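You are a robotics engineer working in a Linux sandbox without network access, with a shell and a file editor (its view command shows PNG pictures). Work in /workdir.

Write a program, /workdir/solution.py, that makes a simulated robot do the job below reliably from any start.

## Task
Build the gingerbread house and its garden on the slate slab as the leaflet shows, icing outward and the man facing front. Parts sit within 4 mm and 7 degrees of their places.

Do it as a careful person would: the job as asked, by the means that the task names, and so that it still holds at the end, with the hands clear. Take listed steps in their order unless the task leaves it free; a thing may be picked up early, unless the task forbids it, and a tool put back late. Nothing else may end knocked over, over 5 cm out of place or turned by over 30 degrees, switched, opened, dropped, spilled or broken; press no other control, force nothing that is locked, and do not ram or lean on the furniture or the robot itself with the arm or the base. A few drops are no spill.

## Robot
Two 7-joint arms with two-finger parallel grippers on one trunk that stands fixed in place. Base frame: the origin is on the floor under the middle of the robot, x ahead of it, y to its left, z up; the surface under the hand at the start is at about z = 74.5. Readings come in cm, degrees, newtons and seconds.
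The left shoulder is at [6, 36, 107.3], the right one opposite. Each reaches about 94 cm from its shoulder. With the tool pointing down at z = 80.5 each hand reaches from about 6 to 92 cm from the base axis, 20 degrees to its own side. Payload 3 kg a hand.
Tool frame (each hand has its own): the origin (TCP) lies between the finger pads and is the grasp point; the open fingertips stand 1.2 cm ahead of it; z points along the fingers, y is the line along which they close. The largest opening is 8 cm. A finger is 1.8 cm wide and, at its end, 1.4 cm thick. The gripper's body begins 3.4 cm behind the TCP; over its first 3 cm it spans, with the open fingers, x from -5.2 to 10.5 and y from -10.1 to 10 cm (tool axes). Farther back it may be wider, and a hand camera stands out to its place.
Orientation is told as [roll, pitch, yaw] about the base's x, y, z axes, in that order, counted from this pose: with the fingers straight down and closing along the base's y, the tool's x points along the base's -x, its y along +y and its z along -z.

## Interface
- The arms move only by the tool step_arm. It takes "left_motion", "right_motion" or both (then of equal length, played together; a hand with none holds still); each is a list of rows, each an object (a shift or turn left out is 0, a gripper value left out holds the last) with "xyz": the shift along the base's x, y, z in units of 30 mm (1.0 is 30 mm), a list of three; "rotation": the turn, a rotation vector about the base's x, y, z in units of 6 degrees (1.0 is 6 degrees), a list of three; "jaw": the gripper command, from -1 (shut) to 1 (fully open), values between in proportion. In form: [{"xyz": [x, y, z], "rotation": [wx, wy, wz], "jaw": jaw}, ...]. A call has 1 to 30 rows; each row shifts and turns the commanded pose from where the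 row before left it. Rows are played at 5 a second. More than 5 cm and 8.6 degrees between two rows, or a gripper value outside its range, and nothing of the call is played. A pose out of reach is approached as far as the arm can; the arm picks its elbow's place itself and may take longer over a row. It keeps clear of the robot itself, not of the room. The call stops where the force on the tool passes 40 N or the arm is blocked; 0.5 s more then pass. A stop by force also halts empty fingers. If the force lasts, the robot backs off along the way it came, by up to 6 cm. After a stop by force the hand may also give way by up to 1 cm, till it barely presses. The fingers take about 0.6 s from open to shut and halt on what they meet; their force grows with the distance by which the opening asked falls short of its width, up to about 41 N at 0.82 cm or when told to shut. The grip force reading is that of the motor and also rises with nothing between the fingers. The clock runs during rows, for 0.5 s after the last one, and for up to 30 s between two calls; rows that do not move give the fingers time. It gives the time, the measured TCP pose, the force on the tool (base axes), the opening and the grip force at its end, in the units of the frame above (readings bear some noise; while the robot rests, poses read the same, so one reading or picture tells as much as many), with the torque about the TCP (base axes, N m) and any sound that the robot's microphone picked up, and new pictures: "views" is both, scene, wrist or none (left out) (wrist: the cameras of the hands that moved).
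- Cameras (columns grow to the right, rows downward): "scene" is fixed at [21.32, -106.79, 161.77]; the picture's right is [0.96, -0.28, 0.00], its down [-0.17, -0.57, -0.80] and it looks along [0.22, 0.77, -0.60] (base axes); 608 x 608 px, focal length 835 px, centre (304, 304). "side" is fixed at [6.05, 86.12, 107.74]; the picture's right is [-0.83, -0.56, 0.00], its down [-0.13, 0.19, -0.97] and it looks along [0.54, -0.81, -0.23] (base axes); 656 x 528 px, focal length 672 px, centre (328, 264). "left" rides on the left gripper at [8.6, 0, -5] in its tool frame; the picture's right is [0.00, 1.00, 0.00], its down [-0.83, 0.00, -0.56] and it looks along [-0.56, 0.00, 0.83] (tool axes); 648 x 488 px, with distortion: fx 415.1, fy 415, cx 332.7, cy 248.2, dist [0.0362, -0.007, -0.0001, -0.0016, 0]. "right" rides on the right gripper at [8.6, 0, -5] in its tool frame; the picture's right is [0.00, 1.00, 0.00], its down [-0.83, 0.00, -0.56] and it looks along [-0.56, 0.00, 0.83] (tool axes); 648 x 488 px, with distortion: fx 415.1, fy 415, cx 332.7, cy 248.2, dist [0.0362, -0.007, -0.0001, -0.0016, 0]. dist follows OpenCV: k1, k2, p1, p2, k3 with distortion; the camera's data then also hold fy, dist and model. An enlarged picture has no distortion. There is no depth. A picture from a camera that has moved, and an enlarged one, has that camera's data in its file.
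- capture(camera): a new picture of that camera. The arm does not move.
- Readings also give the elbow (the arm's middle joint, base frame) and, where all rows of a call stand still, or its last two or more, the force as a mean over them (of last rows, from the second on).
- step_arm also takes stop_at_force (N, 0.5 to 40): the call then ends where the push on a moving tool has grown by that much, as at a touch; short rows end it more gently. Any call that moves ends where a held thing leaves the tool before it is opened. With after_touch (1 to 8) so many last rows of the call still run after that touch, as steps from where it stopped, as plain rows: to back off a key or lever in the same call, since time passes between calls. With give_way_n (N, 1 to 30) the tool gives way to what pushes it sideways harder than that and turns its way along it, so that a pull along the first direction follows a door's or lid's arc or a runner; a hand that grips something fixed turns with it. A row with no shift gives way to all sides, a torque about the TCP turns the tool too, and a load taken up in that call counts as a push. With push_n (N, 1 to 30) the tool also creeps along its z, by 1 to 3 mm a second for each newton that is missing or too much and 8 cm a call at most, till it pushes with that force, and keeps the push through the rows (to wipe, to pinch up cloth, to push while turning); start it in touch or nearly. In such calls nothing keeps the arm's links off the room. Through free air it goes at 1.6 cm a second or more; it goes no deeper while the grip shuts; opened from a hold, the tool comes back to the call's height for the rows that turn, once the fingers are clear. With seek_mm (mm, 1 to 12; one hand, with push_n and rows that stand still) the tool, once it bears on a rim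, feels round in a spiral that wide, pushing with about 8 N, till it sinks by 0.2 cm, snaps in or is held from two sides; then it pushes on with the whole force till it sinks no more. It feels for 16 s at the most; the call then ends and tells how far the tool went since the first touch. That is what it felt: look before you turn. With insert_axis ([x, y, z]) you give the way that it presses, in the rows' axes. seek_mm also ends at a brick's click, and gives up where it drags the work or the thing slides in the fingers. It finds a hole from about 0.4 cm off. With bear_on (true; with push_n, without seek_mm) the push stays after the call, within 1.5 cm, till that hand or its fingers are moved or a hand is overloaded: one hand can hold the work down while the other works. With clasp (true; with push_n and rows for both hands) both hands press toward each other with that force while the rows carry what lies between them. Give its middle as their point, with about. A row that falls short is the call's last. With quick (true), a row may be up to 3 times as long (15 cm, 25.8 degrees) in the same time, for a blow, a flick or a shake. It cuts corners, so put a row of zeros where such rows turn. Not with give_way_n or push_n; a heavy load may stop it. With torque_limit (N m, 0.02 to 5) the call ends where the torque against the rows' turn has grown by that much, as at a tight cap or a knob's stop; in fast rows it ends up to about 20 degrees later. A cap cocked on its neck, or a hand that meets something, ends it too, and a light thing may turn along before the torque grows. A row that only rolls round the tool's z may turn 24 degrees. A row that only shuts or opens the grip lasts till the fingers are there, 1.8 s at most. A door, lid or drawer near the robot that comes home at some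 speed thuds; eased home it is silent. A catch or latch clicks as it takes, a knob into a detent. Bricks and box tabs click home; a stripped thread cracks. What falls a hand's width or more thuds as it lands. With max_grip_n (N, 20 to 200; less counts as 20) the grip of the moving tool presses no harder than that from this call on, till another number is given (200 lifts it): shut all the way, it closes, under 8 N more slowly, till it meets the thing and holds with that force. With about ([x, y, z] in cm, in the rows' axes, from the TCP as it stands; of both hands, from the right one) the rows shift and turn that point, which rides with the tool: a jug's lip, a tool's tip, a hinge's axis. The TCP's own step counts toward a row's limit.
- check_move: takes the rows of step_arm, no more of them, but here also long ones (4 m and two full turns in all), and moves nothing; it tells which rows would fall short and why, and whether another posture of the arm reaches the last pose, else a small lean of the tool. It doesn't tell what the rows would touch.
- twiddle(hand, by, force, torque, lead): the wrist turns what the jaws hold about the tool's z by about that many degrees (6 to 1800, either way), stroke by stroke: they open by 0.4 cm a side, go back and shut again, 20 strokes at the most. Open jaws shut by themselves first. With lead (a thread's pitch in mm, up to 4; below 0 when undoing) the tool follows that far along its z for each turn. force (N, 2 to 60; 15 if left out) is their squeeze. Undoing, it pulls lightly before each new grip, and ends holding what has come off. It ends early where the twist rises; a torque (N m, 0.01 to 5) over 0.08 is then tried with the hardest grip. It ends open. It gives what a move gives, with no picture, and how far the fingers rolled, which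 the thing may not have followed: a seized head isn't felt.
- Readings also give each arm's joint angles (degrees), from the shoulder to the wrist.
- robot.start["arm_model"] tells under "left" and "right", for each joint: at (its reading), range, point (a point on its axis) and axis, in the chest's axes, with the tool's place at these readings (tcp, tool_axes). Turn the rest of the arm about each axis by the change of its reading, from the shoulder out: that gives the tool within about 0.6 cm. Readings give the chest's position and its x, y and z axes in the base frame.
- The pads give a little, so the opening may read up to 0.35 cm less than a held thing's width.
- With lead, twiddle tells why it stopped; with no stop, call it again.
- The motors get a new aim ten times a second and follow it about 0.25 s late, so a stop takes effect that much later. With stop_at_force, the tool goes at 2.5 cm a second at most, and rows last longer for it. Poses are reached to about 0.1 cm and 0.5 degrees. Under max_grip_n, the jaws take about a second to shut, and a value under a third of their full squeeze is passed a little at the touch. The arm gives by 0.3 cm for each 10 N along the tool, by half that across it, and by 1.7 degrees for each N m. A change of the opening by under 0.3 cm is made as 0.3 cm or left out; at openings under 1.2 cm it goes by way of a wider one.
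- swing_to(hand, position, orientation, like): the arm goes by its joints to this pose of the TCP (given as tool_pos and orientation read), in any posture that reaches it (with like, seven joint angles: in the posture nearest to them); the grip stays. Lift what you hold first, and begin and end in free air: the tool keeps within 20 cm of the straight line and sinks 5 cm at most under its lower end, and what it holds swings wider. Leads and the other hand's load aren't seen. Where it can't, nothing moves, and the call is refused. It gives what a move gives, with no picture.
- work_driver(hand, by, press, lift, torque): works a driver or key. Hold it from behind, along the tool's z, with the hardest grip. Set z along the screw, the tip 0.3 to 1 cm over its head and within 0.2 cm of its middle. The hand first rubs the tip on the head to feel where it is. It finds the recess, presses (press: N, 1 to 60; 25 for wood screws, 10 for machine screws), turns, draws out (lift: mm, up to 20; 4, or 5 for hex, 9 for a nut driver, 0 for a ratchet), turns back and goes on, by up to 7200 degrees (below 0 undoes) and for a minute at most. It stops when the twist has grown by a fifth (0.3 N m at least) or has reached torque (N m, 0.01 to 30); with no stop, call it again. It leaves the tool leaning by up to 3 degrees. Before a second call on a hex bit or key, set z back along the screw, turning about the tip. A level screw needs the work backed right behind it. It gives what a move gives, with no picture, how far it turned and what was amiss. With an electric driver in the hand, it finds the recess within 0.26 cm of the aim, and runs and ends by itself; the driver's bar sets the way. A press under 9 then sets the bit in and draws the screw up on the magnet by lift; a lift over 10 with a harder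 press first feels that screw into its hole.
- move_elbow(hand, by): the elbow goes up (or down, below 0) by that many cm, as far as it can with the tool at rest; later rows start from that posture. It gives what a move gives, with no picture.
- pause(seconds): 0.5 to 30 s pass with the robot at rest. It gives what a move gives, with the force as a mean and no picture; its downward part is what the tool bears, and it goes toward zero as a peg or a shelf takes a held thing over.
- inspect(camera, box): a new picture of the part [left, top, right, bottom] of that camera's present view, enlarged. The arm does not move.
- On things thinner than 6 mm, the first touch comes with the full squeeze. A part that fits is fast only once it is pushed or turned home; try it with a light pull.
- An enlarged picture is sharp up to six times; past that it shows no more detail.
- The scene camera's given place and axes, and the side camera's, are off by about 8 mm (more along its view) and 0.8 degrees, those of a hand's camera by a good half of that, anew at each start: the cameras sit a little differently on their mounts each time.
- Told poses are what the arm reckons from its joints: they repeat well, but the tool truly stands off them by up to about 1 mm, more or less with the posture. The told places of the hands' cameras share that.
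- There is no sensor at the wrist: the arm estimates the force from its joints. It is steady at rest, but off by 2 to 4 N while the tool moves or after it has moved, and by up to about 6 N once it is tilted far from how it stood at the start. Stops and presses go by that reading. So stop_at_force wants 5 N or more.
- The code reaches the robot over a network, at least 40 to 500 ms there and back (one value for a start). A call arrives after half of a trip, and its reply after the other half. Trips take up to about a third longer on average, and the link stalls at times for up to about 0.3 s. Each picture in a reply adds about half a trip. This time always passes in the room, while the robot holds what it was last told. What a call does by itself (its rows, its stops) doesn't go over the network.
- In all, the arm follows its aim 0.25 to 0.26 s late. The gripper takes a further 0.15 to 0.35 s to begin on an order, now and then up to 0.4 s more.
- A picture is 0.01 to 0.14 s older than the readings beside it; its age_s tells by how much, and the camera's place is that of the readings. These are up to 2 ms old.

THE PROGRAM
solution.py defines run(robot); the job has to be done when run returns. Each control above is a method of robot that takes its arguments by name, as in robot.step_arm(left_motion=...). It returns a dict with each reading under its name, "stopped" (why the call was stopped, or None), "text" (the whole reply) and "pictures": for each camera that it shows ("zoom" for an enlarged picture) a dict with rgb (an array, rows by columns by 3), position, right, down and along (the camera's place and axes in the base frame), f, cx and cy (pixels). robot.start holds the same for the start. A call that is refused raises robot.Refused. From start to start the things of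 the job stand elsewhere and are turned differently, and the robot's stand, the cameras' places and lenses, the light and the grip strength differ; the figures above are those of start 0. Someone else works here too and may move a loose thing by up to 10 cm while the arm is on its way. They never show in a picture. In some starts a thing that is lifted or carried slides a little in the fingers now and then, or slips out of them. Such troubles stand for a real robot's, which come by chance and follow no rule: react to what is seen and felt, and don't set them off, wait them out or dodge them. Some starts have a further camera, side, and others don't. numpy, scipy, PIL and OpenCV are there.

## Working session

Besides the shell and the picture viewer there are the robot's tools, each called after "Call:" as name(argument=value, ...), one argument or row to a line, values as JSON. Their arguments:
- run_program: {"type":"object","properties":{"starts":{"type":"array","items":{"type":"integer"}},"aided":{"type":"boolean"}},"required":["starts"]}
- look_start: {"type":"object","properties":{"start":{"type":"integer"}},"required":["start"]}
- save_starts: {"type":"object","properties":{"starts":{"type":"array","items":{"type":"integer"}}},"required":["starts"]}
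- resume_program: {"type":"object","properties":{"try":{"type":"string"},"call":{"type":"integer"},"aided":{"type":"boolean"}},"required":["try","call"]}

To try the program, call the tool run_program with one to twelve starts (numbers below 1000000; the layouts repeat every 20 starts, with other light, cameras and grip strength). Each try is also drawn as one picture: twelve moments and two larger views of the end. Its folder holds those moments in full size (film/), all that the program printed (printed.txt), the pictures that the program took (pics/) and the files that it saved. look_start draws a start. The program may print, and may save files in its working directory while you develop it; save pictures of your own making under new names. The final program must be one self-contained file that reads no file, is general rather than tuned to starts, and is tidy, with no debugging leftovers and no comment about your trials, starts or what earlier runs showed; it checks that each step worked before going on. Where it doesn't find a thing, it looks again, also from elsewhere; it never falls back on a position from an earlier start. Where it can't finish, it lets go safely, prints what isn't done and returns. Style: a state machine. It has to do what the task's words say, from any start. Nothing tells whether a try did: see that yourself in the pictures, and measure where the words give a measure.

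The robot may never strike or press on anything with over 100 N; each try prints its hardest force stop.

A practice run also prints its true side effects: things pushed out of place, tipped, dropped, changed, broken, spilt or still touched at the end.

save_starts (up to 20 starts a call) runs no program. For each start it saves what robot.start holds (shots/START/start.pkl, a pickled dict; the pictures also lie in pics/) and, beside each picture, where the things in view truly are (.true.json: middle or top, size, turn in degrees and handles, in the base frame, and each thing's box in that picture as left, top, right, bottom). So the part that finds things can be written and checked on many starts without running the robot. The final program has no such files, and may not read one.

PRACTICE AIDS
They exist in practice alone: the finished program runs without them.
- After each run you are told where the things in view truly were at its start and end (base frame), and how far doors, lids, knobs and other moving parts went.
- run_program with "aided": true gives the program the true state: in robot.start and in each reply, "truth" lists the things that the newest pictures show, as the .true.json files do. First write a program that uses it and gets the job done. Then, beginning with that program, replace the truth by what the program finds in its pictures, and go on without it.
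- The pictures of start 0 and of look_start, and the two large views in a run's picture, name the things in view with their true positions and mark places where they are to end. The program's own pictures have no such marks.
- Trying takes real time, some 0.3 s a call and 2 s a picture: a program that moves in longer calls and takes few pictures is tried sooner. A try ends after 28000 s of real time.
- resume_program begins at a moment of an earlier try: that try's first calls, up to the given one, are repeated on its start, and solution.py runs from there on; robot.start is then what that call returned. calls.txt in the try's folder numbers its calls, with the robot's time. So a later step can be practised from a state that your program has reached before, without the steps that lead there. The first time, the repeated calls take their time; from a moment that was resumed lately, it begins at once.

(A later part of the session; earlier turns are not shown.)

```bash
cd /workdir && cat src/a_geometry.py src/b_shapes.py
```

```text
"""Builds the gingerbread house and its garden on the slate slab.

Lengths are in cm and angles in degrees. Poses are 4 x 4 matrices.
"""
from collections import Counter, defaultdict
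from contextlib import suppress
from dataclasses import dataclass, replace
from functools import cached_property, lru_cache
from itertools import islice, product

import cv2
import numpy as np
from scipy.optimize import least_squares
from scipy.spatial.transform import Rotation


# ---------------------------------------------------------------- geometry

UP = np.array([0.0, 0.0, 1.0])


def shift(x=0.0, y=0.0, z=0.0):
    pose = np.eye(4)
    pose[:3, 3] = x, y, z
    return pose


def turn(axes, degrees):
    pose = np.eye(4)
    pose[:3, :3] = Rotation.from_euler(axes, degrees, degrees=True).as_matrix()
    return pose


def frame(x, y, z, origin=(0, 0, 0)):
    """The pose with these axes, made exactly orthonormal."""
    pose = shift(*origin)
    pose[:3, :3] = Rotation.from_matrix(np.array([x, y, z], float).T).as_matrix()
    return pose


def twist(vector):
    """The pose for a shift and a rotation vector."""
    pose = shift(*vector[:3])
    pose[:3, :3] = cv2.Rodrigues(np.radians(np.array(vector[3:], float)))[0]
    return pose


def untwist(pose):
    return np.r_[pose[:3, 3], Rotation.from_matrix(pose[:3, :3]).as_rotvec(degrees=True)]


def inverse(pose):
    result = np.eye(4)
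    result[:3, :3] = pose[:3, :3].T
    result[:3, 3] = -pose[:3, :3].T @ pose[:3, 3]
    return result


def apply(pose, points):
    return np.asarray(points, float) @ pose[:3, :3].T + pose[:3, 3]


def unit(vectors):
    vectors = np.asarray(vectors, float)
    return vectors / np.maximum(np.linalg.norm(vectors, axis=-1, keepdims=True), 1e-9)


def moved(pose, step):
    """The pose shifted along the base's axes."""
    return shift(*step) @ pose


def difference(start, end):
    """Shift and rotation vector from one pose to another, in the base's axes."""
    rotation = Rotation.from_matrix(end[:3, :3] @ start[:3, :3].T)
    return np.r_[end[:3, 3] - start[:3, 3], rotation.as_rotvec(degrees=True)]


def advanced(pose, step):
    """The pose after a shift and a turn about its own origin, in the base's axes."""
    result = twist(np.r_[0, 0, 0, step[3:]]) @ pose
    result[:3, 3] = pose[:3, 3] + step[:3]
    return result


def gap(a, b):
    """Distance and angle between two poses."""
    step = difference(a, b)
    return np.linalg.norm(step[:3]), np.linalg.norm(step[3:])


def heading(vector):
    return np.degrees(np.arctan2(vector[1], vector[0]))


def wrapped(degrees):
    return (degrees + 180.0) % 360.0 - 180.0


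def few(items, count):
    return items[np.random.default_rng(0).permutation(len(items))[:count]]


def arc(x, y, radius, first=0.0, last=360.0, count=16):
    angles = np.radians(np.linspace(first, last, count, endpoint=last - first < 360))
    return [(x + radius * np.cos(a), y + radius * np.sin(a)) for a in angles]


def mirrored(half):
    """A whole outline from its right half, which runs from the bottom to the top."""
    return list(half) + [(-x, y) for x, y in reversed(half) if abs(x) > 1e-6]


def rectangle(x0, x1, y0, y1):
    return [(x0, y0), (x1, y0), (x1, y1), (x0, y1)]


def spaced(a, b, step):
    """Points spread evenly between two others, without the ends."""
    count = max(1, round(np.linalg.norm(np.subtract(b, a)) / step))
    return np.add(a, np.outer((np.arange(count) + 0.5) / count, np.subtract(b, a)))


def outline_distance(outline, points):
    """Signed distance from a polygon, negative inside."""
    side = np.roll(outline, -1, axis=0) - outline
    offset = points[:, None, :] - outline
    along = np.clip((offset * side).sum(2) / (side * side).sum(1), 0, 1)
    distance = np.linalg.norm(offset - along[..., None] * side, axis=2).min(1)
    straddles = (offset[..., 1] >= 0) != (offset[..., 1] >= side[:, 1])
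    to_left = (side[:, 0] * offset[..., 1] > side[:, 1] * offset[..., 0]) == (side[:, 1] > 0)
    return np.where((straddles & to_left).sum(1) % 2, -distance, distance)


class Prism:
    """An outline in the xy plane of a pose, drawn out along its z from low to high."""

    def __init__(self, outline, low, high, pose=np.eye(4), colour=None):
        outline = np.array(outline, float)
        clockwise = cv2.contourArea(outline.astype(np.float32), oriented=True) < 0
        self.outline = outline[::-1] if clockwise else outline
        self.low, self.high, self.pose, self.colour = low, high, pose, colour
        self.box = np.array([[*outline.min(0), low], [*outline.max(0), high]])
        self.to_own = inverse(pose)
        self.corners = apply(pose, [(x, y, z) for z in (low, high) for x, y in self.outline])

    def own_distance(self, points):
        across = outline_distance(self.outline, points[:, :2])
        along = np.maximum(self.low - points[:, 2], points[:, 2] - self.high)
        outside = np.hypot(np.maximum(across, 0), np.maximum(along, 0))
        return outside + np.minimum(np.maximum(across, along), 0)

    def distance(self, points, reach=3.0):
        """Signed distances of the points; exact up to the reach."""
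        points = apply(self.to_own, points)
        distance = np.maximum(self.box[0] - points, points - self.box[1]).max(1)
        near = distance < reach
        distance[near] = self.own_distance(points[near])
        return distance

    def hides(self, points, eye, margin=0.0):
        """Which of the points cannot be seen from the eye for this prism."""
        points = apply(self.to_own, points)
        ray = apply(self.to_own, eye) - points
        ray[np.abs(ray) < 1e-9] = 1e-9
        a, b = (self.box[0] - margin - points) / ray, (self.box[1] + margin - points) / ray
        enter = np.maximum(np.minimum(a, b).max(1), 0)
        leave = np.minimum(np.maximum(a, b).min(1), 1)
        hidden = enter < leave
        if hidden.any():
            steps = np.linspace(enter[hidden], leave[hidden], 14)[1:-1, :, None]
            samples = (points[hidden] + steps * ray[hidden]).reshape(-1, 3)
            hidden[hidden] = (self.own_distance(samples).reshape(12, -1) < margin).any(0)
        return hidden

    def edges(self, step):
        """Points on the edges, with the edge's direction and the normals of its two faces."""
        found = []
        corners = np.c_[self.outline, np.zeros(len(self.outline))]
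        ways = unit(np.roll(corners, -1, axis=0) - corners)
        normals = np.cross(ways, UP)
        for i, corner in enumerate(corners):
            for height, face in ((self.low, -UP), (self.high, UP)):
                for point in spaced(corner, corners[(i + 1) % len(corners)], step):
                    found.append((point + height * UP, ways[i], normals[i], face))
            for point in spaced(corner + self.low * UP, corner + self.high * UP, step / 2):
                found.append((point, UP, normals[i], normals[i - 1]))
        found = np.array(found) @ self.pose[:3, :3].T
        found[:, 0] += self.pose[:3, 3]
        return found

    def faces(self, step):
        """Points on the faces, with their normals."""
        found = []
        grid = np.stack(np.meshgrid(*[spaced([a], [b], step)[:, 0] for a, b in self.box.T[:2]]), -1)
        grid = grid.reshape(-1, 2)
        for point in grid[outline_distance(self.outline, grid) < -0.1]:
            found += [((*point, self.low), -UP), ((*point, self.high), UP)]
        for a, b in zip(self.outline, np.roll(self.outline, -1, axis=0)):
            normal = np.cross(unit([*(b - a), 0]), UP)
            for height in spaced([self.low], [self.high], step)[:, 0]:
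                found += [((*point, height), normal) for point in spaced(a, b, step)]
        found = np.array(found) @ self.pose[:3, :3].T
        found[:, 0] += self.pose[:3, 3]
        return found


def room(solids, poses, points, reach):
    """The least distance, up to the reach, between the points and the solids at a pose or at each of several."""
    corners = np.concatenate([solid.corners for solid in solids])
    local = (points - poses[..., None, :3, 3]) @ poses[..., :3, :3]
    near = ((local > corners.min(0) - reach) & (local < corners.max(0) + reach)).all(-1)
    distances = np.full(near.shape, float(reach))
    distances[near] = np.min([solid.distance(local[near], reach) for solid in solids], axis=0)
    return distances.min(-1, initial=reach)


def lowest(solids, pose):
    return min(apply(pose, solid.corners)[:, 2].min() for solid in solids)


# ---------------------------------------------------------------- the kit

TABLE_HEIGHT = 74.5
THICKNESS = 0.7
SLAB_THICKNESS = 1.4
BOARD_THICKNESS = 0.8
CLIP_HEIGHT = 0.8
PITCH = 40.0
FACING = turn("x", 90)
FRONT = shift(y=-THICKNESS / 2) @ FACING
BACK = turn("z", 180) @ FRONT
PALE = ("white", "yellow")


@dataclass
class Mark:
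    """A decoration on a face: its edges and points that have its colour."""
    colour: str
    edges: np.ndarray
    spots: np.ndarray
    radius: float


def mark(colour, face, rim, outward, spots, radius, height):
    def lifted(points, z=height):
        return apply(face, np.c_[points, np.full(len(points), z)])

    normal = face[:3, 2]
    outward = np.c_[outward, np.zeros(len(outward))] @ face[:3, :3].T
    edges = [(p, np.cross(normal, o), normal, o) for p, o in zip(lifted(rim), outward)]
    spots = [(p, normal) for p in lifted(spots, max(height, 0.08))]
    return Mark(colour, np.array(edges), np.array(spots), radius)


def dot(colour, face, x, y, radius, height=0.04):
    outward = np.array(arc(0, 0, 1, 10, 370, int(6 + 14 * radius)))
    spots = arc(x, y, radius * 0.55, 45, 405, 4) if radius > 0.7 else [(x, y)]
    return mark(colour, face, (x, y) + radius * outward, outward, spots, radius, height)


def piping(face, line, width=0.17):
    """A line of white icing."""
    line = np.array(line, float)
    pieces = [(p, unit(b - a)) for a, b in zip(line, line[1:]) for p in spaced(a, b, 0.6)]
    middle, way = np.array(pieces).transpose(1, 0, 2)
    outward = np.r_[way, -way] @ np.array([[0, 1], [-1, 0]])
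    rim = np.r_[middle, middle] + outward * width / 2
    return mark("white", face, rim, outward, middle, width / 2, 0.05)


def zigzag(face, half_length, y, swing, period):
    count = round(4 * half_length / period) + 1
    xs = np.linspace(-half_length, half_length, count)
    return piping(face, [(x, y + swing * (-1) ** i) for i, x in enumerate(xs)])


def window(x, z):
    return [dot("yellow", FRONT, x, z, 1.0), piping(FRONT, arc(x, z, 1.09, 0, 359.9, 15))]


class Shape:
    """Solids and marks of one kind of thing, sampled for fitting and for clearance checks."""

    def __init__(self, solids, marks=(), step=0.35):
        self.solids, self.colour = solids, solids[0].colour
        pieces = [(s.edges(step), s.colour, np.inf) for s in solids] + [(m.edges, m.colour, m.radius) for m in marks]
        self.edges = np.concatenate([edges for edges, _, _ in pieces])
        self.girth = np.concatenate([[radius] * len(edges) for edges, _, radius in pieces])
        self.brighter = np.concatenate([[colour in PALE] * len(edges) for edges, colour, _ in pieces])
        self.painted = np.isfinite(self.girth)
        faces = [s.faces(1.7 * step) for s in solids]
        self.skin = np.concatenate([self.edges[~self.painted, 0]] + [f[:, 0] for f in faces])
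        self.box = np.array([self.skin.min(0), self.skin.max(0)])
        self.middle = self.box.mean(0)
        self.radius = np.linalg.norm(self.box[1] - self.middle)
        point, _, a, b = solids[0].edges(1.2).transpose(1, 0, 2)
        halo = point + 0.9 * unit(a + b)
        self.halo = halo[self.distance(halo) > 0.55]

        self.spots = {}
        for solid, spots in zip(solids, faces):
            for decoration in marks:
                distances = np.linalg.norm(spots[:, None, 0] - decoration.spots[:, 0], axis=2)
                spots = spots[distances.min(1) > min(decoration.radius, 0.4) + 0.2]
            self.add_spots(solid.colour, spots)
        for decoration in marks:
            self.add_spots(decoration.colour, decoration.spots)

    def add_spots(self, colour, spots):
        self.spots[colour] = np.concatenate([self.spots.get(colour, spots[:0]), spots])

    def with_bare_back(self):
        """Notes that the face behind the icing has none."""
        iced = np.concatenate([spots for colour, spots in self.spots.items() if colour in PALE])
        self.add_spots("bare", np.stack([iced[:, 0] - (THICKNESS + 0.08) * iced[:, 1], -iced[:, 1]], 1))
        return self

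    def distance(self, points):
        return np.min([solid.distance(points) for solid in self.solids], axis=0)


def biscuit(half, colour, marks):
    """A flat part: x runs along it, z up from its foot, and its front faces -y."""
    return Shape([Prism(mirrored(half), -THICKNESS / 2, THICKNESS / 2, FACING, colour)], marks)


def slot(x, mouth, end):
    """The outline of a slot with a chamfered mouth, from its left lip to its right lip."""
    throat = mouth + 0.35 * np.sign(end - mouth)
    return [(x - 0.62, mouth), (x - 0.42, throat), (x - 0.42, end),
            (x + 0.42, end), (x + 0.42, throat), (x + 0.62, mouth)]


def wall():
    half = [(6.2, 0), (6.2, 6)] + slot(4.5, 6, 2.95)[::-1]
    marks = window(-1.9, 3.1) + window(1.9, 3.1) + [zigzag(FRONT, 3.6, 5.3, 0.2, 1.2)]
    return biscuit(half, "brown", marks).with_bare_back()


def gable(with_door):
    door = [(0.7, 4.4), (1.4, 3.4), (1.4, 0)] if with_door else []
    ear = [(6.2, 6), (6.65, 6.536), (6.037, 7.05), (5.587, 6.514)]
    marks = window(0, 7.4)
    for x in (-2.8, 2.8):
        marks += [dot(colour, FRONT, x, z, 0.35) for colour, z in (("red", 2), ("green", 3.5), ("red", 5))]
    if with_door:
        marks.append(piping(FRONT, mirrored([(1.7, 0.15), (1.7, 3.5), (0.92, 4.68)])))
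    return biscuit(door + slot(4.5, 0, 3.05) + [(6.2, 0)] + ear + [(0, 11.2)], "brown", marks).with_bare_back()


def tree(tall):
    tiers = [(2.8, 0), (2.8, 0.9), (1.7, 2.7), (2.3, 2.7), (1.3, 4.6), (1.8, 4.6)]
    if tall:
        half = slot(0, 0, 3.25)[3:] + tiers + [(0.15, 8)]
    else:
        half = tiers + [(1.12, 6)] + slot(0, 6, 3.15)[:2:-1]
    marks = [dot("red" if tall else "white", face, side * x, z, 0.22)
             for face in (FRONT, BACK) for side in (-1, 1) for x, z in ((1.8, 1.37), (1.3, 3.28), (1.0, 4.98))]
    return biscuit(half, "green", marks)


def man():
    half = [(0, 1.2), (0.6, 0), (1.9, 0), (1.9, 0.5), (1.0, 2.3), (1.0, 3.3)]
    half += arc(1.79, 3.95, 0.65, -90, 90, 7) + arc(0, 5.5, 1.1, -55, 90, 9)
    marks = [dot("red", FRONT, 0, z, 0.24) for z in (2.33, 3.13, 3.93)]
    for side in (-1, 1):
        marks += [dot("white", FRONT, side * 0.4, 5.85, 0.16), piping(FRONT, [(side * 1.8, 3.4), (side * 1.8, 4.45)])]
    return biscuit(half, "brown", marks).with_bare_back()


def fence():
    half = [(3.2, 0), (3.2, 2.6), (2.4, 3.4), (1.6, 2.6), (0.8, 3.4), (0, 2.6)]
    marks = [piping(face, [(x, 1.0), (x, 2.78)], 0.19) for face in (FRONT, BACK) for x in (-2.4, -0.8, 0.8, 2.4)]
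    return biscuit(half, "brown", marks)


def roof():
    """x runs down the slope, y along the ridge and z out from the underside."""
    top = shift(z=THICKNESS)
    marks = [dot("green", top, 0, y, 0.5) for y in (-5, -2.7, 2.7, 5)]
    marks += [zigzag(top @ turn("z", 90), 6, y, 0.3 * np.sign(y), 1.5) for y in (-2.8, -1.5, 1.5, 2.8)]
    return Shape([Prism(rectangle(-3.6, 3.6, -6.5, 6.5), 0, THICKNESS, colour="brown"),
                  Prism(arc(0, 0, 0.88), THICKNESS, THICKNESS + 1.35, colour="red")], marks).with_bare_back()


def stick():
    """y runs along the stick's axis."""
    return Shape([Prism(arc(0, 0, 0.5, count=20), -6.5, 6.5, FACING, "white")], step=0.5)


def clips(place, start, end):
    """The pair of U-shaped clips that holds a part's foot."""
    def profile(inner):
        return [(inner, 0), (inner + 0.5, 0), (inner + 0.5, 0.71), (inner + 0.42, CLIP_HEIGHT),
                (inner + 0.22, CLIP_HEIGHT), (inner, 0.5)]

    bars = []
    for flip in (0, 180):
        half = place @ turn("z", flip)
        bars.append(Prism(profile(end + 0.08), -0.4, 0.4, half @ FACING, "white"))
        for low, high in ((start + 0.03, end + 0.48), (-end - 0.48, -start - 0.03)):
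            bars.append(Prism(profile(0.4), low, high, half @ turn("z", 90) @ FACING, "white"))
    return bars


# Places in the slab's frame: x to the right, y to the back, z up from its top.
SIDES = {"left": -1, "right": 1}
WALL_PLACES = {name: shift(4.5 * side, 2.5) @ turn("z", 90 * side) for name, side in SIDES.items()}
TREE_PLACES = {name: shift(11.3 * side, 4) for name, side in SIDES.items()}
ROOF_PLACES = {name: shift(y=2.5) @ turn("z", 90 - 90 * side) @ shift(2.829, 0, 8.828) @ turn("y", PITCH)
               for name, side in SIDES.items()}
MAN_PLACE, FENCE_PLACE, STICK_PLACE = shift(-8.5, -7), shift(8.5, -7), shift(0, 2.5, 11.84)


def slab():
    solids = [Prism(rectangle(-15.5, 15.5, -10.5, 10.5), -SLAB_THICKNESS, 0, colour="grey")]
    for side in SIDES:
        solids += clips(WALL_PLACES[side], 5.2, 6.2) + clips(TREE_PLACES[side], 1.2, 2.8)
    solids += clips(MAN_PLACE, 0.6, 1.9) + clips(FENCE_PLACE, 1.6, 3.2)
    return Shape(solids, [dot("yellow", np.eye(4), 0, y, 0.79, 0.03) for y in (-4.5, -6.6, -8.7)], step=0.4)


def leaflet_zone():
    """The room behind the slab in which the leaflet leans back on its stand, in the slab's frame."""
    side_view = [(22.5, -SLAB_THICKNESS), (55, -SLAB_THICKNESS), (50, 26), (35, 26)]
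    return Shape([Prism(side_view, -24, 30, turn("z", 90) @ FACING)], step=1.2)


def rails(plate):
    """The two bars between which a flat part stands on its board."""
    half = min(plate.box[1, 0], 6.2)
    return Shape([Prism(rectangle(-half, half, y, y + 0.4), 0, 0.8) for y in (-0.8, 0.4)], step=0.5)


PLATES = {"wall": wall(), "door gable": gable(True), "plain gable": gable(False), "short tree": tree(False),
          "tall tree": tree(True), "man": man(), "fence": fence()}
SHAPES = {"slab": slab(), "leaflet": leaflet_zone(), "roof": roof(), "stick": stick(), **PLATES,
          **{f"{kind} rails": rails(plate) for kind, plate in PLATES.items()}}


@lru_cache(maxsize=None)
def finger_solids(opening):
    """The two fingers in the tool's frame: first their ends, then their shanks."""
    y = opening / 2
    end = mirrored([(0.89, -0.65), (0.89, 0.9), (0.5, 1.2)])
    shank = [(y + 1.5, -0.6), (y + 2.65, -2.5), (y + 2.65, -3.5), (y + 1.2, -3.5), (y + 1.2, -2.3), (y + 0.6, -0.6)]
    return ([Prism(end, y, y + 1.45, turn("z", side) @ FACING) for side in (0, 180)]
            + [Prism(shank, -0.95, 0.95, turn("z", side) @ FACING) for side in (90, -90)])


HAND_BODY = [Prism(mirrored([(3.2, -12), (2.5, -6), (1.9, -3.4)]), -10.3, 10.3, FACING),
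             Prism(rectangle(-5.3, -2.5, -8.4, -4.3), -1.8, 1.8, FACING),
             Prism([(7.4, -6.2), (9.6, -4.6), (11.3, -7.1), (9.2, -8.6), (2.8, -10.1), (2.8, -8.8)],
                   -1.5, 1.5, FACING),
             Prism(arc(0, 0, 5.5, count=12), -30, -11)]


@lru_cache(maxsize=None)
def hand_skin(opening):
    return np.r_[Shape(HAND_BODY, step=0.8).skin, Shape(finger_solids(opening)).skin]
```

```bash
cd /workdir && cat src/c_arm.py src/d_fit.py
```

```text
# ---------------------------------------------------------------- the arms

FINGERS_DOWN = turn("y", 180)
FULL_OPENING = 8.0
EMPTY = 0.4
GRIP_FORCE = 20.0
MAX_ROWS = 30
APPROACH = 4.5
GRASP_PLAY = 1.6
RELEASE_PLAY = 1.0
JOINT_MARGIN = 6.0
CAMERA_PLACE = frame((0, 1, 0), (-0.827, 0, -0.562), (-0.562, 0, 0.827), (8.6, 0, -5))


class Trouble(Exception):
    """A step did not work."""


class Slipped(Trouble):
    """The held part has left the fingers."""

    def __init__(self, part):
        super().__init__(f"the {part.kind} slipped out of the fingers")
        self.part = part


class Chain:
    """The kinematics of one arm."""

    def __init__(self, model, chest):
        self.rest, self.limits = np.array(model["at"]), np.array(model["range"])
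        self.points = apply(chest, model["point"])
        self.axes = np.array(model["axis"]) @ chest[:3, :3].T
        self.tool = chest @ frame(*model["tool_axes"], model["tcp"])
        self.shoulder = self.points[0]
        self.outward = np.sign(self.shoulder[1])

    def forward(self, joints):
        """The tool's pose, and a point on and the direction of each joint's axis."""
        pose, points, axes = np.eye(4), np.empty((7, 3)), np.empty((7, 3))
        for i, angle in enumerate(np.radians(joints - self.rest)):
            points[i], axes[i] = pose[:3, :3] @ self.points[i] + pose[:3, 3], pose[:3, :3] @ self.axes[i]
            step = np.eye(4)
            step[:3, :3] = cv2.Rodrigues(self.axes[i] * angle)[0]
            step[:3, 3] = self.points[i] - step[:3, :3] @ self.points[i]
            pose = pose @ step
        return pose @ self.tool, points, axes

    def spare(self, joints):
        """How far the joints are from their limits."""
        return np.minimum(joints - self.limits[:, 0], self.limits[:, 1] - joints).min()

    def guess(self, goal):
        joints = np.array([heading(goal[:3, 3] - self.shoulder) * self.axes[0, 2], 10, 0, 110, 0, 60, 0])
        left = self.forward(joints)[0][:3, :3].T @ goal[:3, :3]
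        roll = np.degrees(np.arctan2(left[1, 0] - left[0, 1], left[0, 0] + left[1, 1]))
        joints[6] = roll * np.sign(self.axes[6] @ self.tool[:3, 2])
        return joints

    def solve(self, goal, seed=None):
        """Joint angles that reach the pose, near the seed or else at ease with the elbow up; or None."""
        joints = self.guess(goal) if seed is None else np.array(seed, float)
        free = [0, 1, 3, 4, 5, 6]
        for _ in range(25):
            tool, points, axes = self.forward(joints)
            error = difference(tool, goal)
            if np.abs(error).max() < 0.03:
                if seed is not None:
                    return joints
                joints[6] = wrapped(joints[6] - self.limits[6].mean()) + self.limits[6].mean()
                return joints if self.spare(joints) > JOINT_MARGIN and joints[3] > 35 else None
            jacobian = np.c_[np.radians(np.cross(axes, tool[:3, 3] - points)), axes][free]
            step = np.linalg.solve(jacobian @ jacobian.T + 1e-4 * np.eye(6), jacobian @ error)
            joints[free] += step * min(1, 25 / np.abs(step).max())
        return None

    def spheres(self, joints):
        """Centres and radii of spheres that cover the arm and its hand."""
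        tool, points, _ = self.forward(joints)
        line = [points[0], points[3], points[4], apply(tool, (0, 0, -21)), apply(tool, (0, 0, -10))]
        links = np.concatenate([np.linspace(a, b, count)
                                for a, b, count in zip(line, line[1:], (5, 7, 2, 3))])
        hand = apply(tool, [(0, -7, -7), (0, 7, -7), (8.5, 0, -7), (0, 0, -2)])
        return np.r_[links, hand], np.r_[np.full(len(links), 7.0), np.full(len(hand), 4.5)]


class Arm:
    """One arm with its gripper and its camera."""

    def __init__(self, robot, side):
        self.robot, self.side = robot, side
        chest = frame(*robot.start["chest axes"], robot.start["chest position"])
        self.chain = Chain(robot.start["arm_model"][side], chest)
        self.mount = np.eye(4)
        self.cast = np.array([0.08, 0.07])
        self.held = None
        self.in_hand = None
        self.retreat = None
        self.read(robot.start)
        self.aim = self.pose

    def read(self, reply):
        self.pose = (shift(*reply[f"{self.side}_tool_pos"])
                     @ turn("xyz", reply[f"{self.side}_orientation"]) @ FINGERS_DOWN)
        self.joints = np.array(reply[f"{self.side}_joint angles"])
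        self.opening = reply[f"{self.side}_grip_width"]
        if self.held:
            self.held.pose = self.pose @ self.in_hand
            if self.opening < EMPTY:
                part, self.held = self.held, None
                self.aim = self.pose
                raise Slipped(part)

    def finish(self, reply, aim):
        """Takes in the reply to a motion, and tells whether it ran to its end."""
        self.read(reply)
        arrived = not reply["stopped"] and gap(self.pose, aim)[0] < 0.6
        self.aim = aim if arrived else self.pose
        return arrived

    def move(self, goal, pace=3.0, **options):
        """Goes in a straight line, by so many cm a row. False where it was stopped."""
        step = difference(self.aim, goal)
        if np.abs(step).max() < 0.01:
            return True
        count = int(max(np.linalg.norm(step[:3]) / pace, np.linalg.norm(step[3:]) / min(8, 6 * pace))) + 1
        step = step / count
        row = {"xyz": list(step[:3] / 3), "rotation": list(step[3:] / 6)}
        for done in range(0, count, MAX_ROWS):
            rows = [row] * min(MAX_ROWS, count - done)
            reply = self.robot.step_arm(**{f"{self.side}_motion": rows}, **options)
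            if not self.finish(reply, advanced(self.aim, step * len(rows))):
                return False
        return True

    def swing(self, goal, joints):
        """Goes by the joints. False where the robot finds no way."""
        orientation = Rotation.from_matrix((goal @ FINGERS_DOWN)[:3, :3]).as_euler("xyz", degrees=True)
        try:
            reply = self.robot.swing_to(hand=self.side, position=list(goal[:3, 3]),
                                        orientation=list(orientation), like=list(joints))
        except self.robot.Refused:
            return False
        if not self.finish(reply, goal):
            raise Trouble(f"the {self.side} arm was stopped on its way")
        return True

    def set_jaws(self, opening):
        row = {"jaw": 2 * min(opening / FULL_OPENING, 1) - 1}
        self.read(self.robot.step_arm(**{f"{self.side}_motion": [row]}, max_grip_n=GRIP_FORCE))

    def hold(self, part, pose):
        if not self.held:
            self.retreat = None
        self.held, self.in_hand, part.pose = part, inverse(self.pose) @ pose, pose

    def let_go(self, way_back):
        self.held, self.retreat = None, self.aim @ shift(z=-way_back)
        self.set_jaws(self.opening + RELEASE_PLAY + 0.1)

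    def withdraw(self):
        """Takes the hand back out from among the things, if it is there."""
        retreat, self.retreat = self.retreat, None
        return retreat is None or self.move(retreat, 0.5, stop_at_force=15)

    def set_down(self):
        """Lowers the held part till it touches something, and lets go of it."""
        height = lowest(self.held.shape.solids, self.held.pose) - TABLE_HEIGHT
        self.move(moved(self.aim, -(height + 1) * UP), 0.3, stop_at_force=6)
        self.let_go(APPROACH)
        self.withdraw()

    def solids(self):
        """The hand's solids, each with the pose that it is given in."""
        return [(solid, self.pose) for solid in HAND_BODY + finger_solids(round(self.opening, 2))]

    def camera_pose(self, picture):
        """Where the camera is, by the picture's told axes and the calibrated mount."""
        told = frame(picture["right"], picture["down"], picture["along"])
        told[:3, 3] = self.pose[:3, 3] + (told @ inverse(CAMERA_PLACE))[:3, :3] @ CAMERA_PLACE[:3, 3]
        return told @ self.mount


def looking(target, distance, azimuth, elevation, roll=0.0):
    """The tool's pose whose camera looks at the target, along that heading and so far down."""
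    camera = turn("z", azimuth) @ turn("y", elevation) @ frame((0, 1, 0), (0, 0, 1), (1, 0, 0)) @ turn("z", roll)
    return shift(*target) @ camera @ shift(z=-distance) @ inverse(CAMERA_PLACE)


# ---------------------------------------------------------------- fitting shapes to pictures

@dataclass(eq=False)
class Thing:
    kind: str
    pose: np.ndarray

    @property
    def shape(self):
        return SHAPES[self.kind]

    @property
    def middle(self):
        return apply(self.pose, self.shape.middle)

    def solids(self):
        return [(solid, self.pose) for solid in self.shape.solids]

    def at(self, pose):
        return Thing(self.kind, pose)


class View:
    """A picture, the camera's pose (x right, y down, z ahead) and the hands that may hide things."""

    def __init__(self, picture, pose, hands, cast):
        self.rgb = picture["rgb"].astype(np.float32)
        self.pose, self.hands, self.cast = pose, hands, cast
        self.focal = np.array([picture["f"], picture.get("fy", picture["f"])])
        self.centre = np.array([picture["cx"], picture["cy"]]) - 0.5
        self.distortion = picture.get("dist", np.zeros(5))
        self.size = np.array(self.rgb.shape[1::-1])
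        self.blurs = {}

    @property
    def eye(self):
        return self.pose[:3, 3]

    def project(self, points):
        local = (points - self.eye) @ self.pose[:3, :3]
        x, y = np.moveaxis(local[..., :2] / np.maximum(local[..., 2:], 1e-3), -1, 0)
        k1, k2, p1, p2, _ = self.distortion
        r2 = np.minimum(x * x + y * y, 2.0)
        radial = 1 + k1 * r2 + k2 * r2 * r2
        x, y = (x * radial + 2 * p1 * x * y + p2 * (r2 + 2 * x * x),
                y * radial + 2 * p2 * x * y + p1 * (r2 + 2 * y * y))
        return np.stack([x, y], -1) * self.focal + self.centre

    def contains(self, pixels, border=3):
        return ((pixels > border) & (pixels < self.size - 1 - border)).all(-1)

    def shows(self, points, blockers, margin=0.15):
        """Which points are in the picture and not behind a hand or one of the blockers."""
        shown = self.contains(self.project(points))
        for solid, pose in self.hands + blockers:
            if shown.any():
                to_own = inverse(pose)
                shown[shown] = ~solid.hides(apply(to_own, points[shown]), apply(to_own, self.eye), margin)
        return shown

    def sample(self, pixels, blur):
        if blur not in self.blurs:
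            self.blurs[blur] = cv2.GaussianBlur(self.rgb, (0, 0), blur)
        return cv2.remap(self.blurs[blur], pixels.astype(np.float32), None, cv2.INTER_LINEAR,
                         borderMode=cv2.BORDER_REPLICATE)

    def lookup(self, image, points):
        pixels = np.clip(self.project(points) + 0.5, 0, self.size - 1).astype(int)
        return image[pixels[..., 1], pixels[..., 0]]

    def cover(self, solids):
        """A mask of the picture where these solids are."""
        mask = np.zeros(self.size[::-1], np.uint8)
        for solid, pose in solids:
            corners = apply(pose, solid.corners)
            if ((corners - self.eye) @ self.pose[:3, 2]).min() > 1:
                low, high = np.split(self.project(corners).round().astype(np.int32), 2)
                sides = np.stack([low, high, np.roll(high, 1, 0), np.roll(low, 1, 0)], 1)
                for polygon in [low, high, *sides]:
                    cv2.fillPoly(mask, [polygon], 1)
        return cv2.dilate(mask, None) > 0

    @cached_property
    def tint(self):
        """For each pixel, the logarithms of red over green and of green over blue."""
        return -np.diff(np.log(cv2.GaussianBlur(self.rgb, (0, 0), 0.6) + 6), axis=2)

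    @cached_property
    def scale(self):
        """Pixels for each cm at the table."""
        return self.focal[0] * max(-self.pose[2, 2], 0.5) / (self.eye[2] - TABLE_HEIGHT)

    @cached_property
    def colours(self):
        """How much each pixel looks like each of the kit's colours, from 0 to 1."""
        def ramp(values, none, full):
            return np.clip((values - none) / (full - none), 0, 1).astype(np.float32)

        red, yellow = np.moveaxis(self.tint - self.cast, 2, 0)
        blue = cv2.GaussianBlur(self.rgb[..., 2], (0, 0), 0.6) + 10
        around = cv2.morphologyEx(blue, cv2.MORPH_OPEN, disc(0.9 * self.scale))
        maps = {"brown": ramp(red - yellow / 2, 0.12, 0.18) * ramp(red, 0.26, 0.36),
                "green": ramp(red, 0.05, -0.12) * ramp(yellow, 0.15, 0.3),
                "red": ramp(red - yellow / 2, 0.38, 0.55),
                "yellow": ramp(yellow - red, 0.22, 0.38) * ramp(red, -0.05, 0.05),
                "grey": ramp(np.hypot(red, yellow), 0.17, 0.1) * ramp(blue, 40, 60),
                "white": ramp(blue / around, 1.15, 1.45) * ramp(yellow, 0.5, 0.3)}
        maps["bare"] = 1 - cv2.dilate(np.maximum(maps["white"], maps["yellow"]), disc(0.1 * self.scale))
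        return maps


def disc(radius):
    return cv2.getStructuringElement(cv2.MORPH_ELLIPSE, (2 * round(radius) + 1,) * 2)


def visible_edges(shape, pose, view, blockers):
    """Indices of the shape's edge points that the view shows, with a weight and a side for each."""
    eye = apply(inverse(pose), view.eye)
    point, way, a, b = shape.edges.transpose(1, 0, 2)
    sight = unit(eye - point)
    facing_a, facing_b = (sight * a).sum(1), (sight * b).sum(1)
    outline = np.where(shape.painted, facing_a > 0.3, facing_a * facing_b < 0)
    crease = ~shape.painted & (np.minimum(facing_a, facing_b) > 0.15) & ((a * b).sum(1) < 0.6)
    chosen = np.flatnonzero((outline | crease) & (np.abs((sight * way).sum(1)) < 0.93))
    outward = np.where(shape.painted[:, None], b, unit(a + b))
    lifted = point + 0.04 * np.where(shape.painted[:, None], a, outward)
    chosen = chosen[view.contains(view.project(apply(pose, point[chosen])))]
    for solid in shape.solids:
        chosen = chosen[~solid.hides(lifted[chosen], eye, 0.01)]
    chosen = chosen[view.shows(apply(pose, (lifted + 0.3 * sight)[chosen]), blockers)]
    return chosen, outline[chosen], outward[chosen]


@dataclass
class Matches:
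    """For each edge point of a shape, the strongest edges of a picture near it."""
    slopes: np.ndarray
    offsets: np.ndarray
    strengths: np.ndarray
    weights: np.ndarray
    noise: np.ndarray


def match_edges(shape, pose, view, blockers, pivot, spread, slack):
    """Searches across each visible edge, as far as the spread of the pose may have moved it."""
    chosen, outline, outward = visible_edges(shape, pose, view, blockers)
    if len(chosen) < 4:
        return None
    points = apply(pose, shape.edges[chosen, 0])
    ways, outward = shape.edges[chosen, 1] @ pose[:3, :3].T, outward @ pose[:3, :3].T
    across = unit(np.cross(ways, points - view.eye))
    across *= np.sign((across * outward).sum(1) + 1e-9)[:, None]
    pixels = view.project(points)
    along = unit(view.project(points + 0.01 * ways) - pixels)
    normal = along @ np.array([[0, 1], [-1, 0]])
    scale = ((view.project(points + 0.01 * across) - pixels) * normal).sum(1) * 100
    normal, scale = normal * np.sign(scale)[:, None], np.abs(scale)

    own = across @ pivot[:3, :3]
    slopes = np.c_[own, np.radians(np.cross(apply(inverse(pivot), points), own))]
    reach = np.median(scale * (2.5 * np.linalg.norm(slopes * spread, axis=1) + slack)) + 3
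    step = 0.7 * 2 ** int(np.clip(np.log2(max(reach / 28, np.median(scale) / 60, 1)) + 0.5, 0, 3))
    ticks = step * np.arange(-int(reach / step) - 2, int(reach / step) + 3)
    lines = pixels[:, None] + ticks[:, None] * normal[:, None]
    profile = np.mean([view.sample(lines + k * step * along[:, None], step) for k in (-1.7, 0, 1.7)], axis=0)
    change = profile[:, 2:] - profile[:, :-2]
    steepness = np.linalg.norm(change, axis=2)
    before, peak, after = steepness[:, :-2], steepness[:, 1:-1], steepness[:, 2:]
    offsets = ticks[2:-2] + step * (before - after) / np.minimum(2 * (before - 2 * peak + after), -1e-9)
    contrast = peak / (profile[:, 2:-2].mean(2) + 40)
    strengths = ((peak >= before) & (peak > after)) * contrast ** 2 / (contrast ** 2 + 0.09 ** 2)
    unexpected = (change[:, 1:-1].sum(2) > 0) == shape.brighter[chosen, None]
    strengths *= np.where(unexpected & outline[:, None], 0.45, 1.0)
    best = np.argsort(-strengths, axis=1)[:, :2 + int(min(len(ticks) / 10, 5))]
    breadth = shape.girth[chosen] * scale * (np.abs((across * outward).sum(1)) + 0.01)
    return Matches(slopes, np.take_along_axis(offsets, best, 1) / scale[:, None],
                   np.take_along_axis(strengths, best, 1),
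                   np.where(outline, 1.0, 0.3) * np.minimum(breadth / 2.5, 1), np.hypot(0.025, 0.6 / scale))


@dataclass
class Fit:
    change: np.ndarray
    support: float = 0.0
    seen: float = 0.0


def settle(matches, steps, so_far, spread, widths):
    """Draws each of the trial steps to the nearest strong edges; gives the best and its support."""
    for width in widths:
        width = np.hypot(width, matches.noise)
        misses = matches.offsets - (steps @ matches.slopes.T)[..., None]
        likeness = matches.strengths * np.exp(-0.5 * (misses / width[:, None]) ** 2)
        nearest = likeness.argmax(2)[..., None]
        likeness, misses = (np.take_along_axis(a, nearest, 2)[..., 0] for a in (likeness, misses))
        weights = matches.weights * likeness / (likeness + 0.15) / width ** 2 / 3
        normal = np.einsum("mn,ni,nj->mij", weights, matches.slopes, matches.slopes, optimize=True)
        pull = (weights * misses) @ matches.slopes - (steps + so_far) / spread ** 2
        steps = steps + np.linalg.solve(normal + np.diag(spread ** -2.0), pull[..., None])[..., 0]
    score = np.log(likeness + 0.15) @ matches.weights / 3 - 0.5 * (((steps + so_far) / spread) ** 2).sum(1)
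    best = score.argmax()
    return steps[best], np.average(likeness[best], weights=matches.weights)


def fit(shape, pose, views, spread, blockers, pivot):
    """The small change of the pose after which the shape's edges agree best with the pictures.

    The spread tells how far off the pose may be, along and about the axes of the pivot.
    """
    spread = np.array(spread, float)
    trials = np.random.default_rng(0).normal(size=(100, 6)) * spread
    rounds = [(1.0, 0.1, trials, [0.2, 0.2, 0.14, 0.1, 0.07, 0.05, 0.05]),
              (0.2, 0.15, trials[:12] * 0.2, [0.1, 0.07, 0.05, 0.03, 0.02]),
              (0.0, 0.1, trials[:1] * 0, [0.04, 0.02, 0.01, 0, 0, 0.03])]
    so_far, result = np.zeros(6), Fit(np.eye(4))
    for share, slack, steps, widths in rounds:
        found = [match_edges(shape, result.change @ pose, view, blockers, pivot, share * spread, slack)
                 for view in views]
        found = [m for m in found if m]
        if not found:
            return Fit(np.eye(4))
        count = min(m.offsets.shape[1] for m in found)
        thinning = 1 + sum(len(m.noise) for m in found) * len(steps) // 30000
        matches = Matches(*(np.concatenate(parts)[::thinning] for parts in zip(
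            *[(m.slopes, m.offsets[:, :count], m.strengths[:, :count], m.weights, m.noise) for m in found])))
        step, support = settle(matches, np.r_[[np.zeros(6)], steps[1:]], so_far, spread, widths)
        so_far = so_far + step
        result = Fit(pivot @ twist(so_far) @ inverse(pivot), support, matches.weights.sum())
    return result
```

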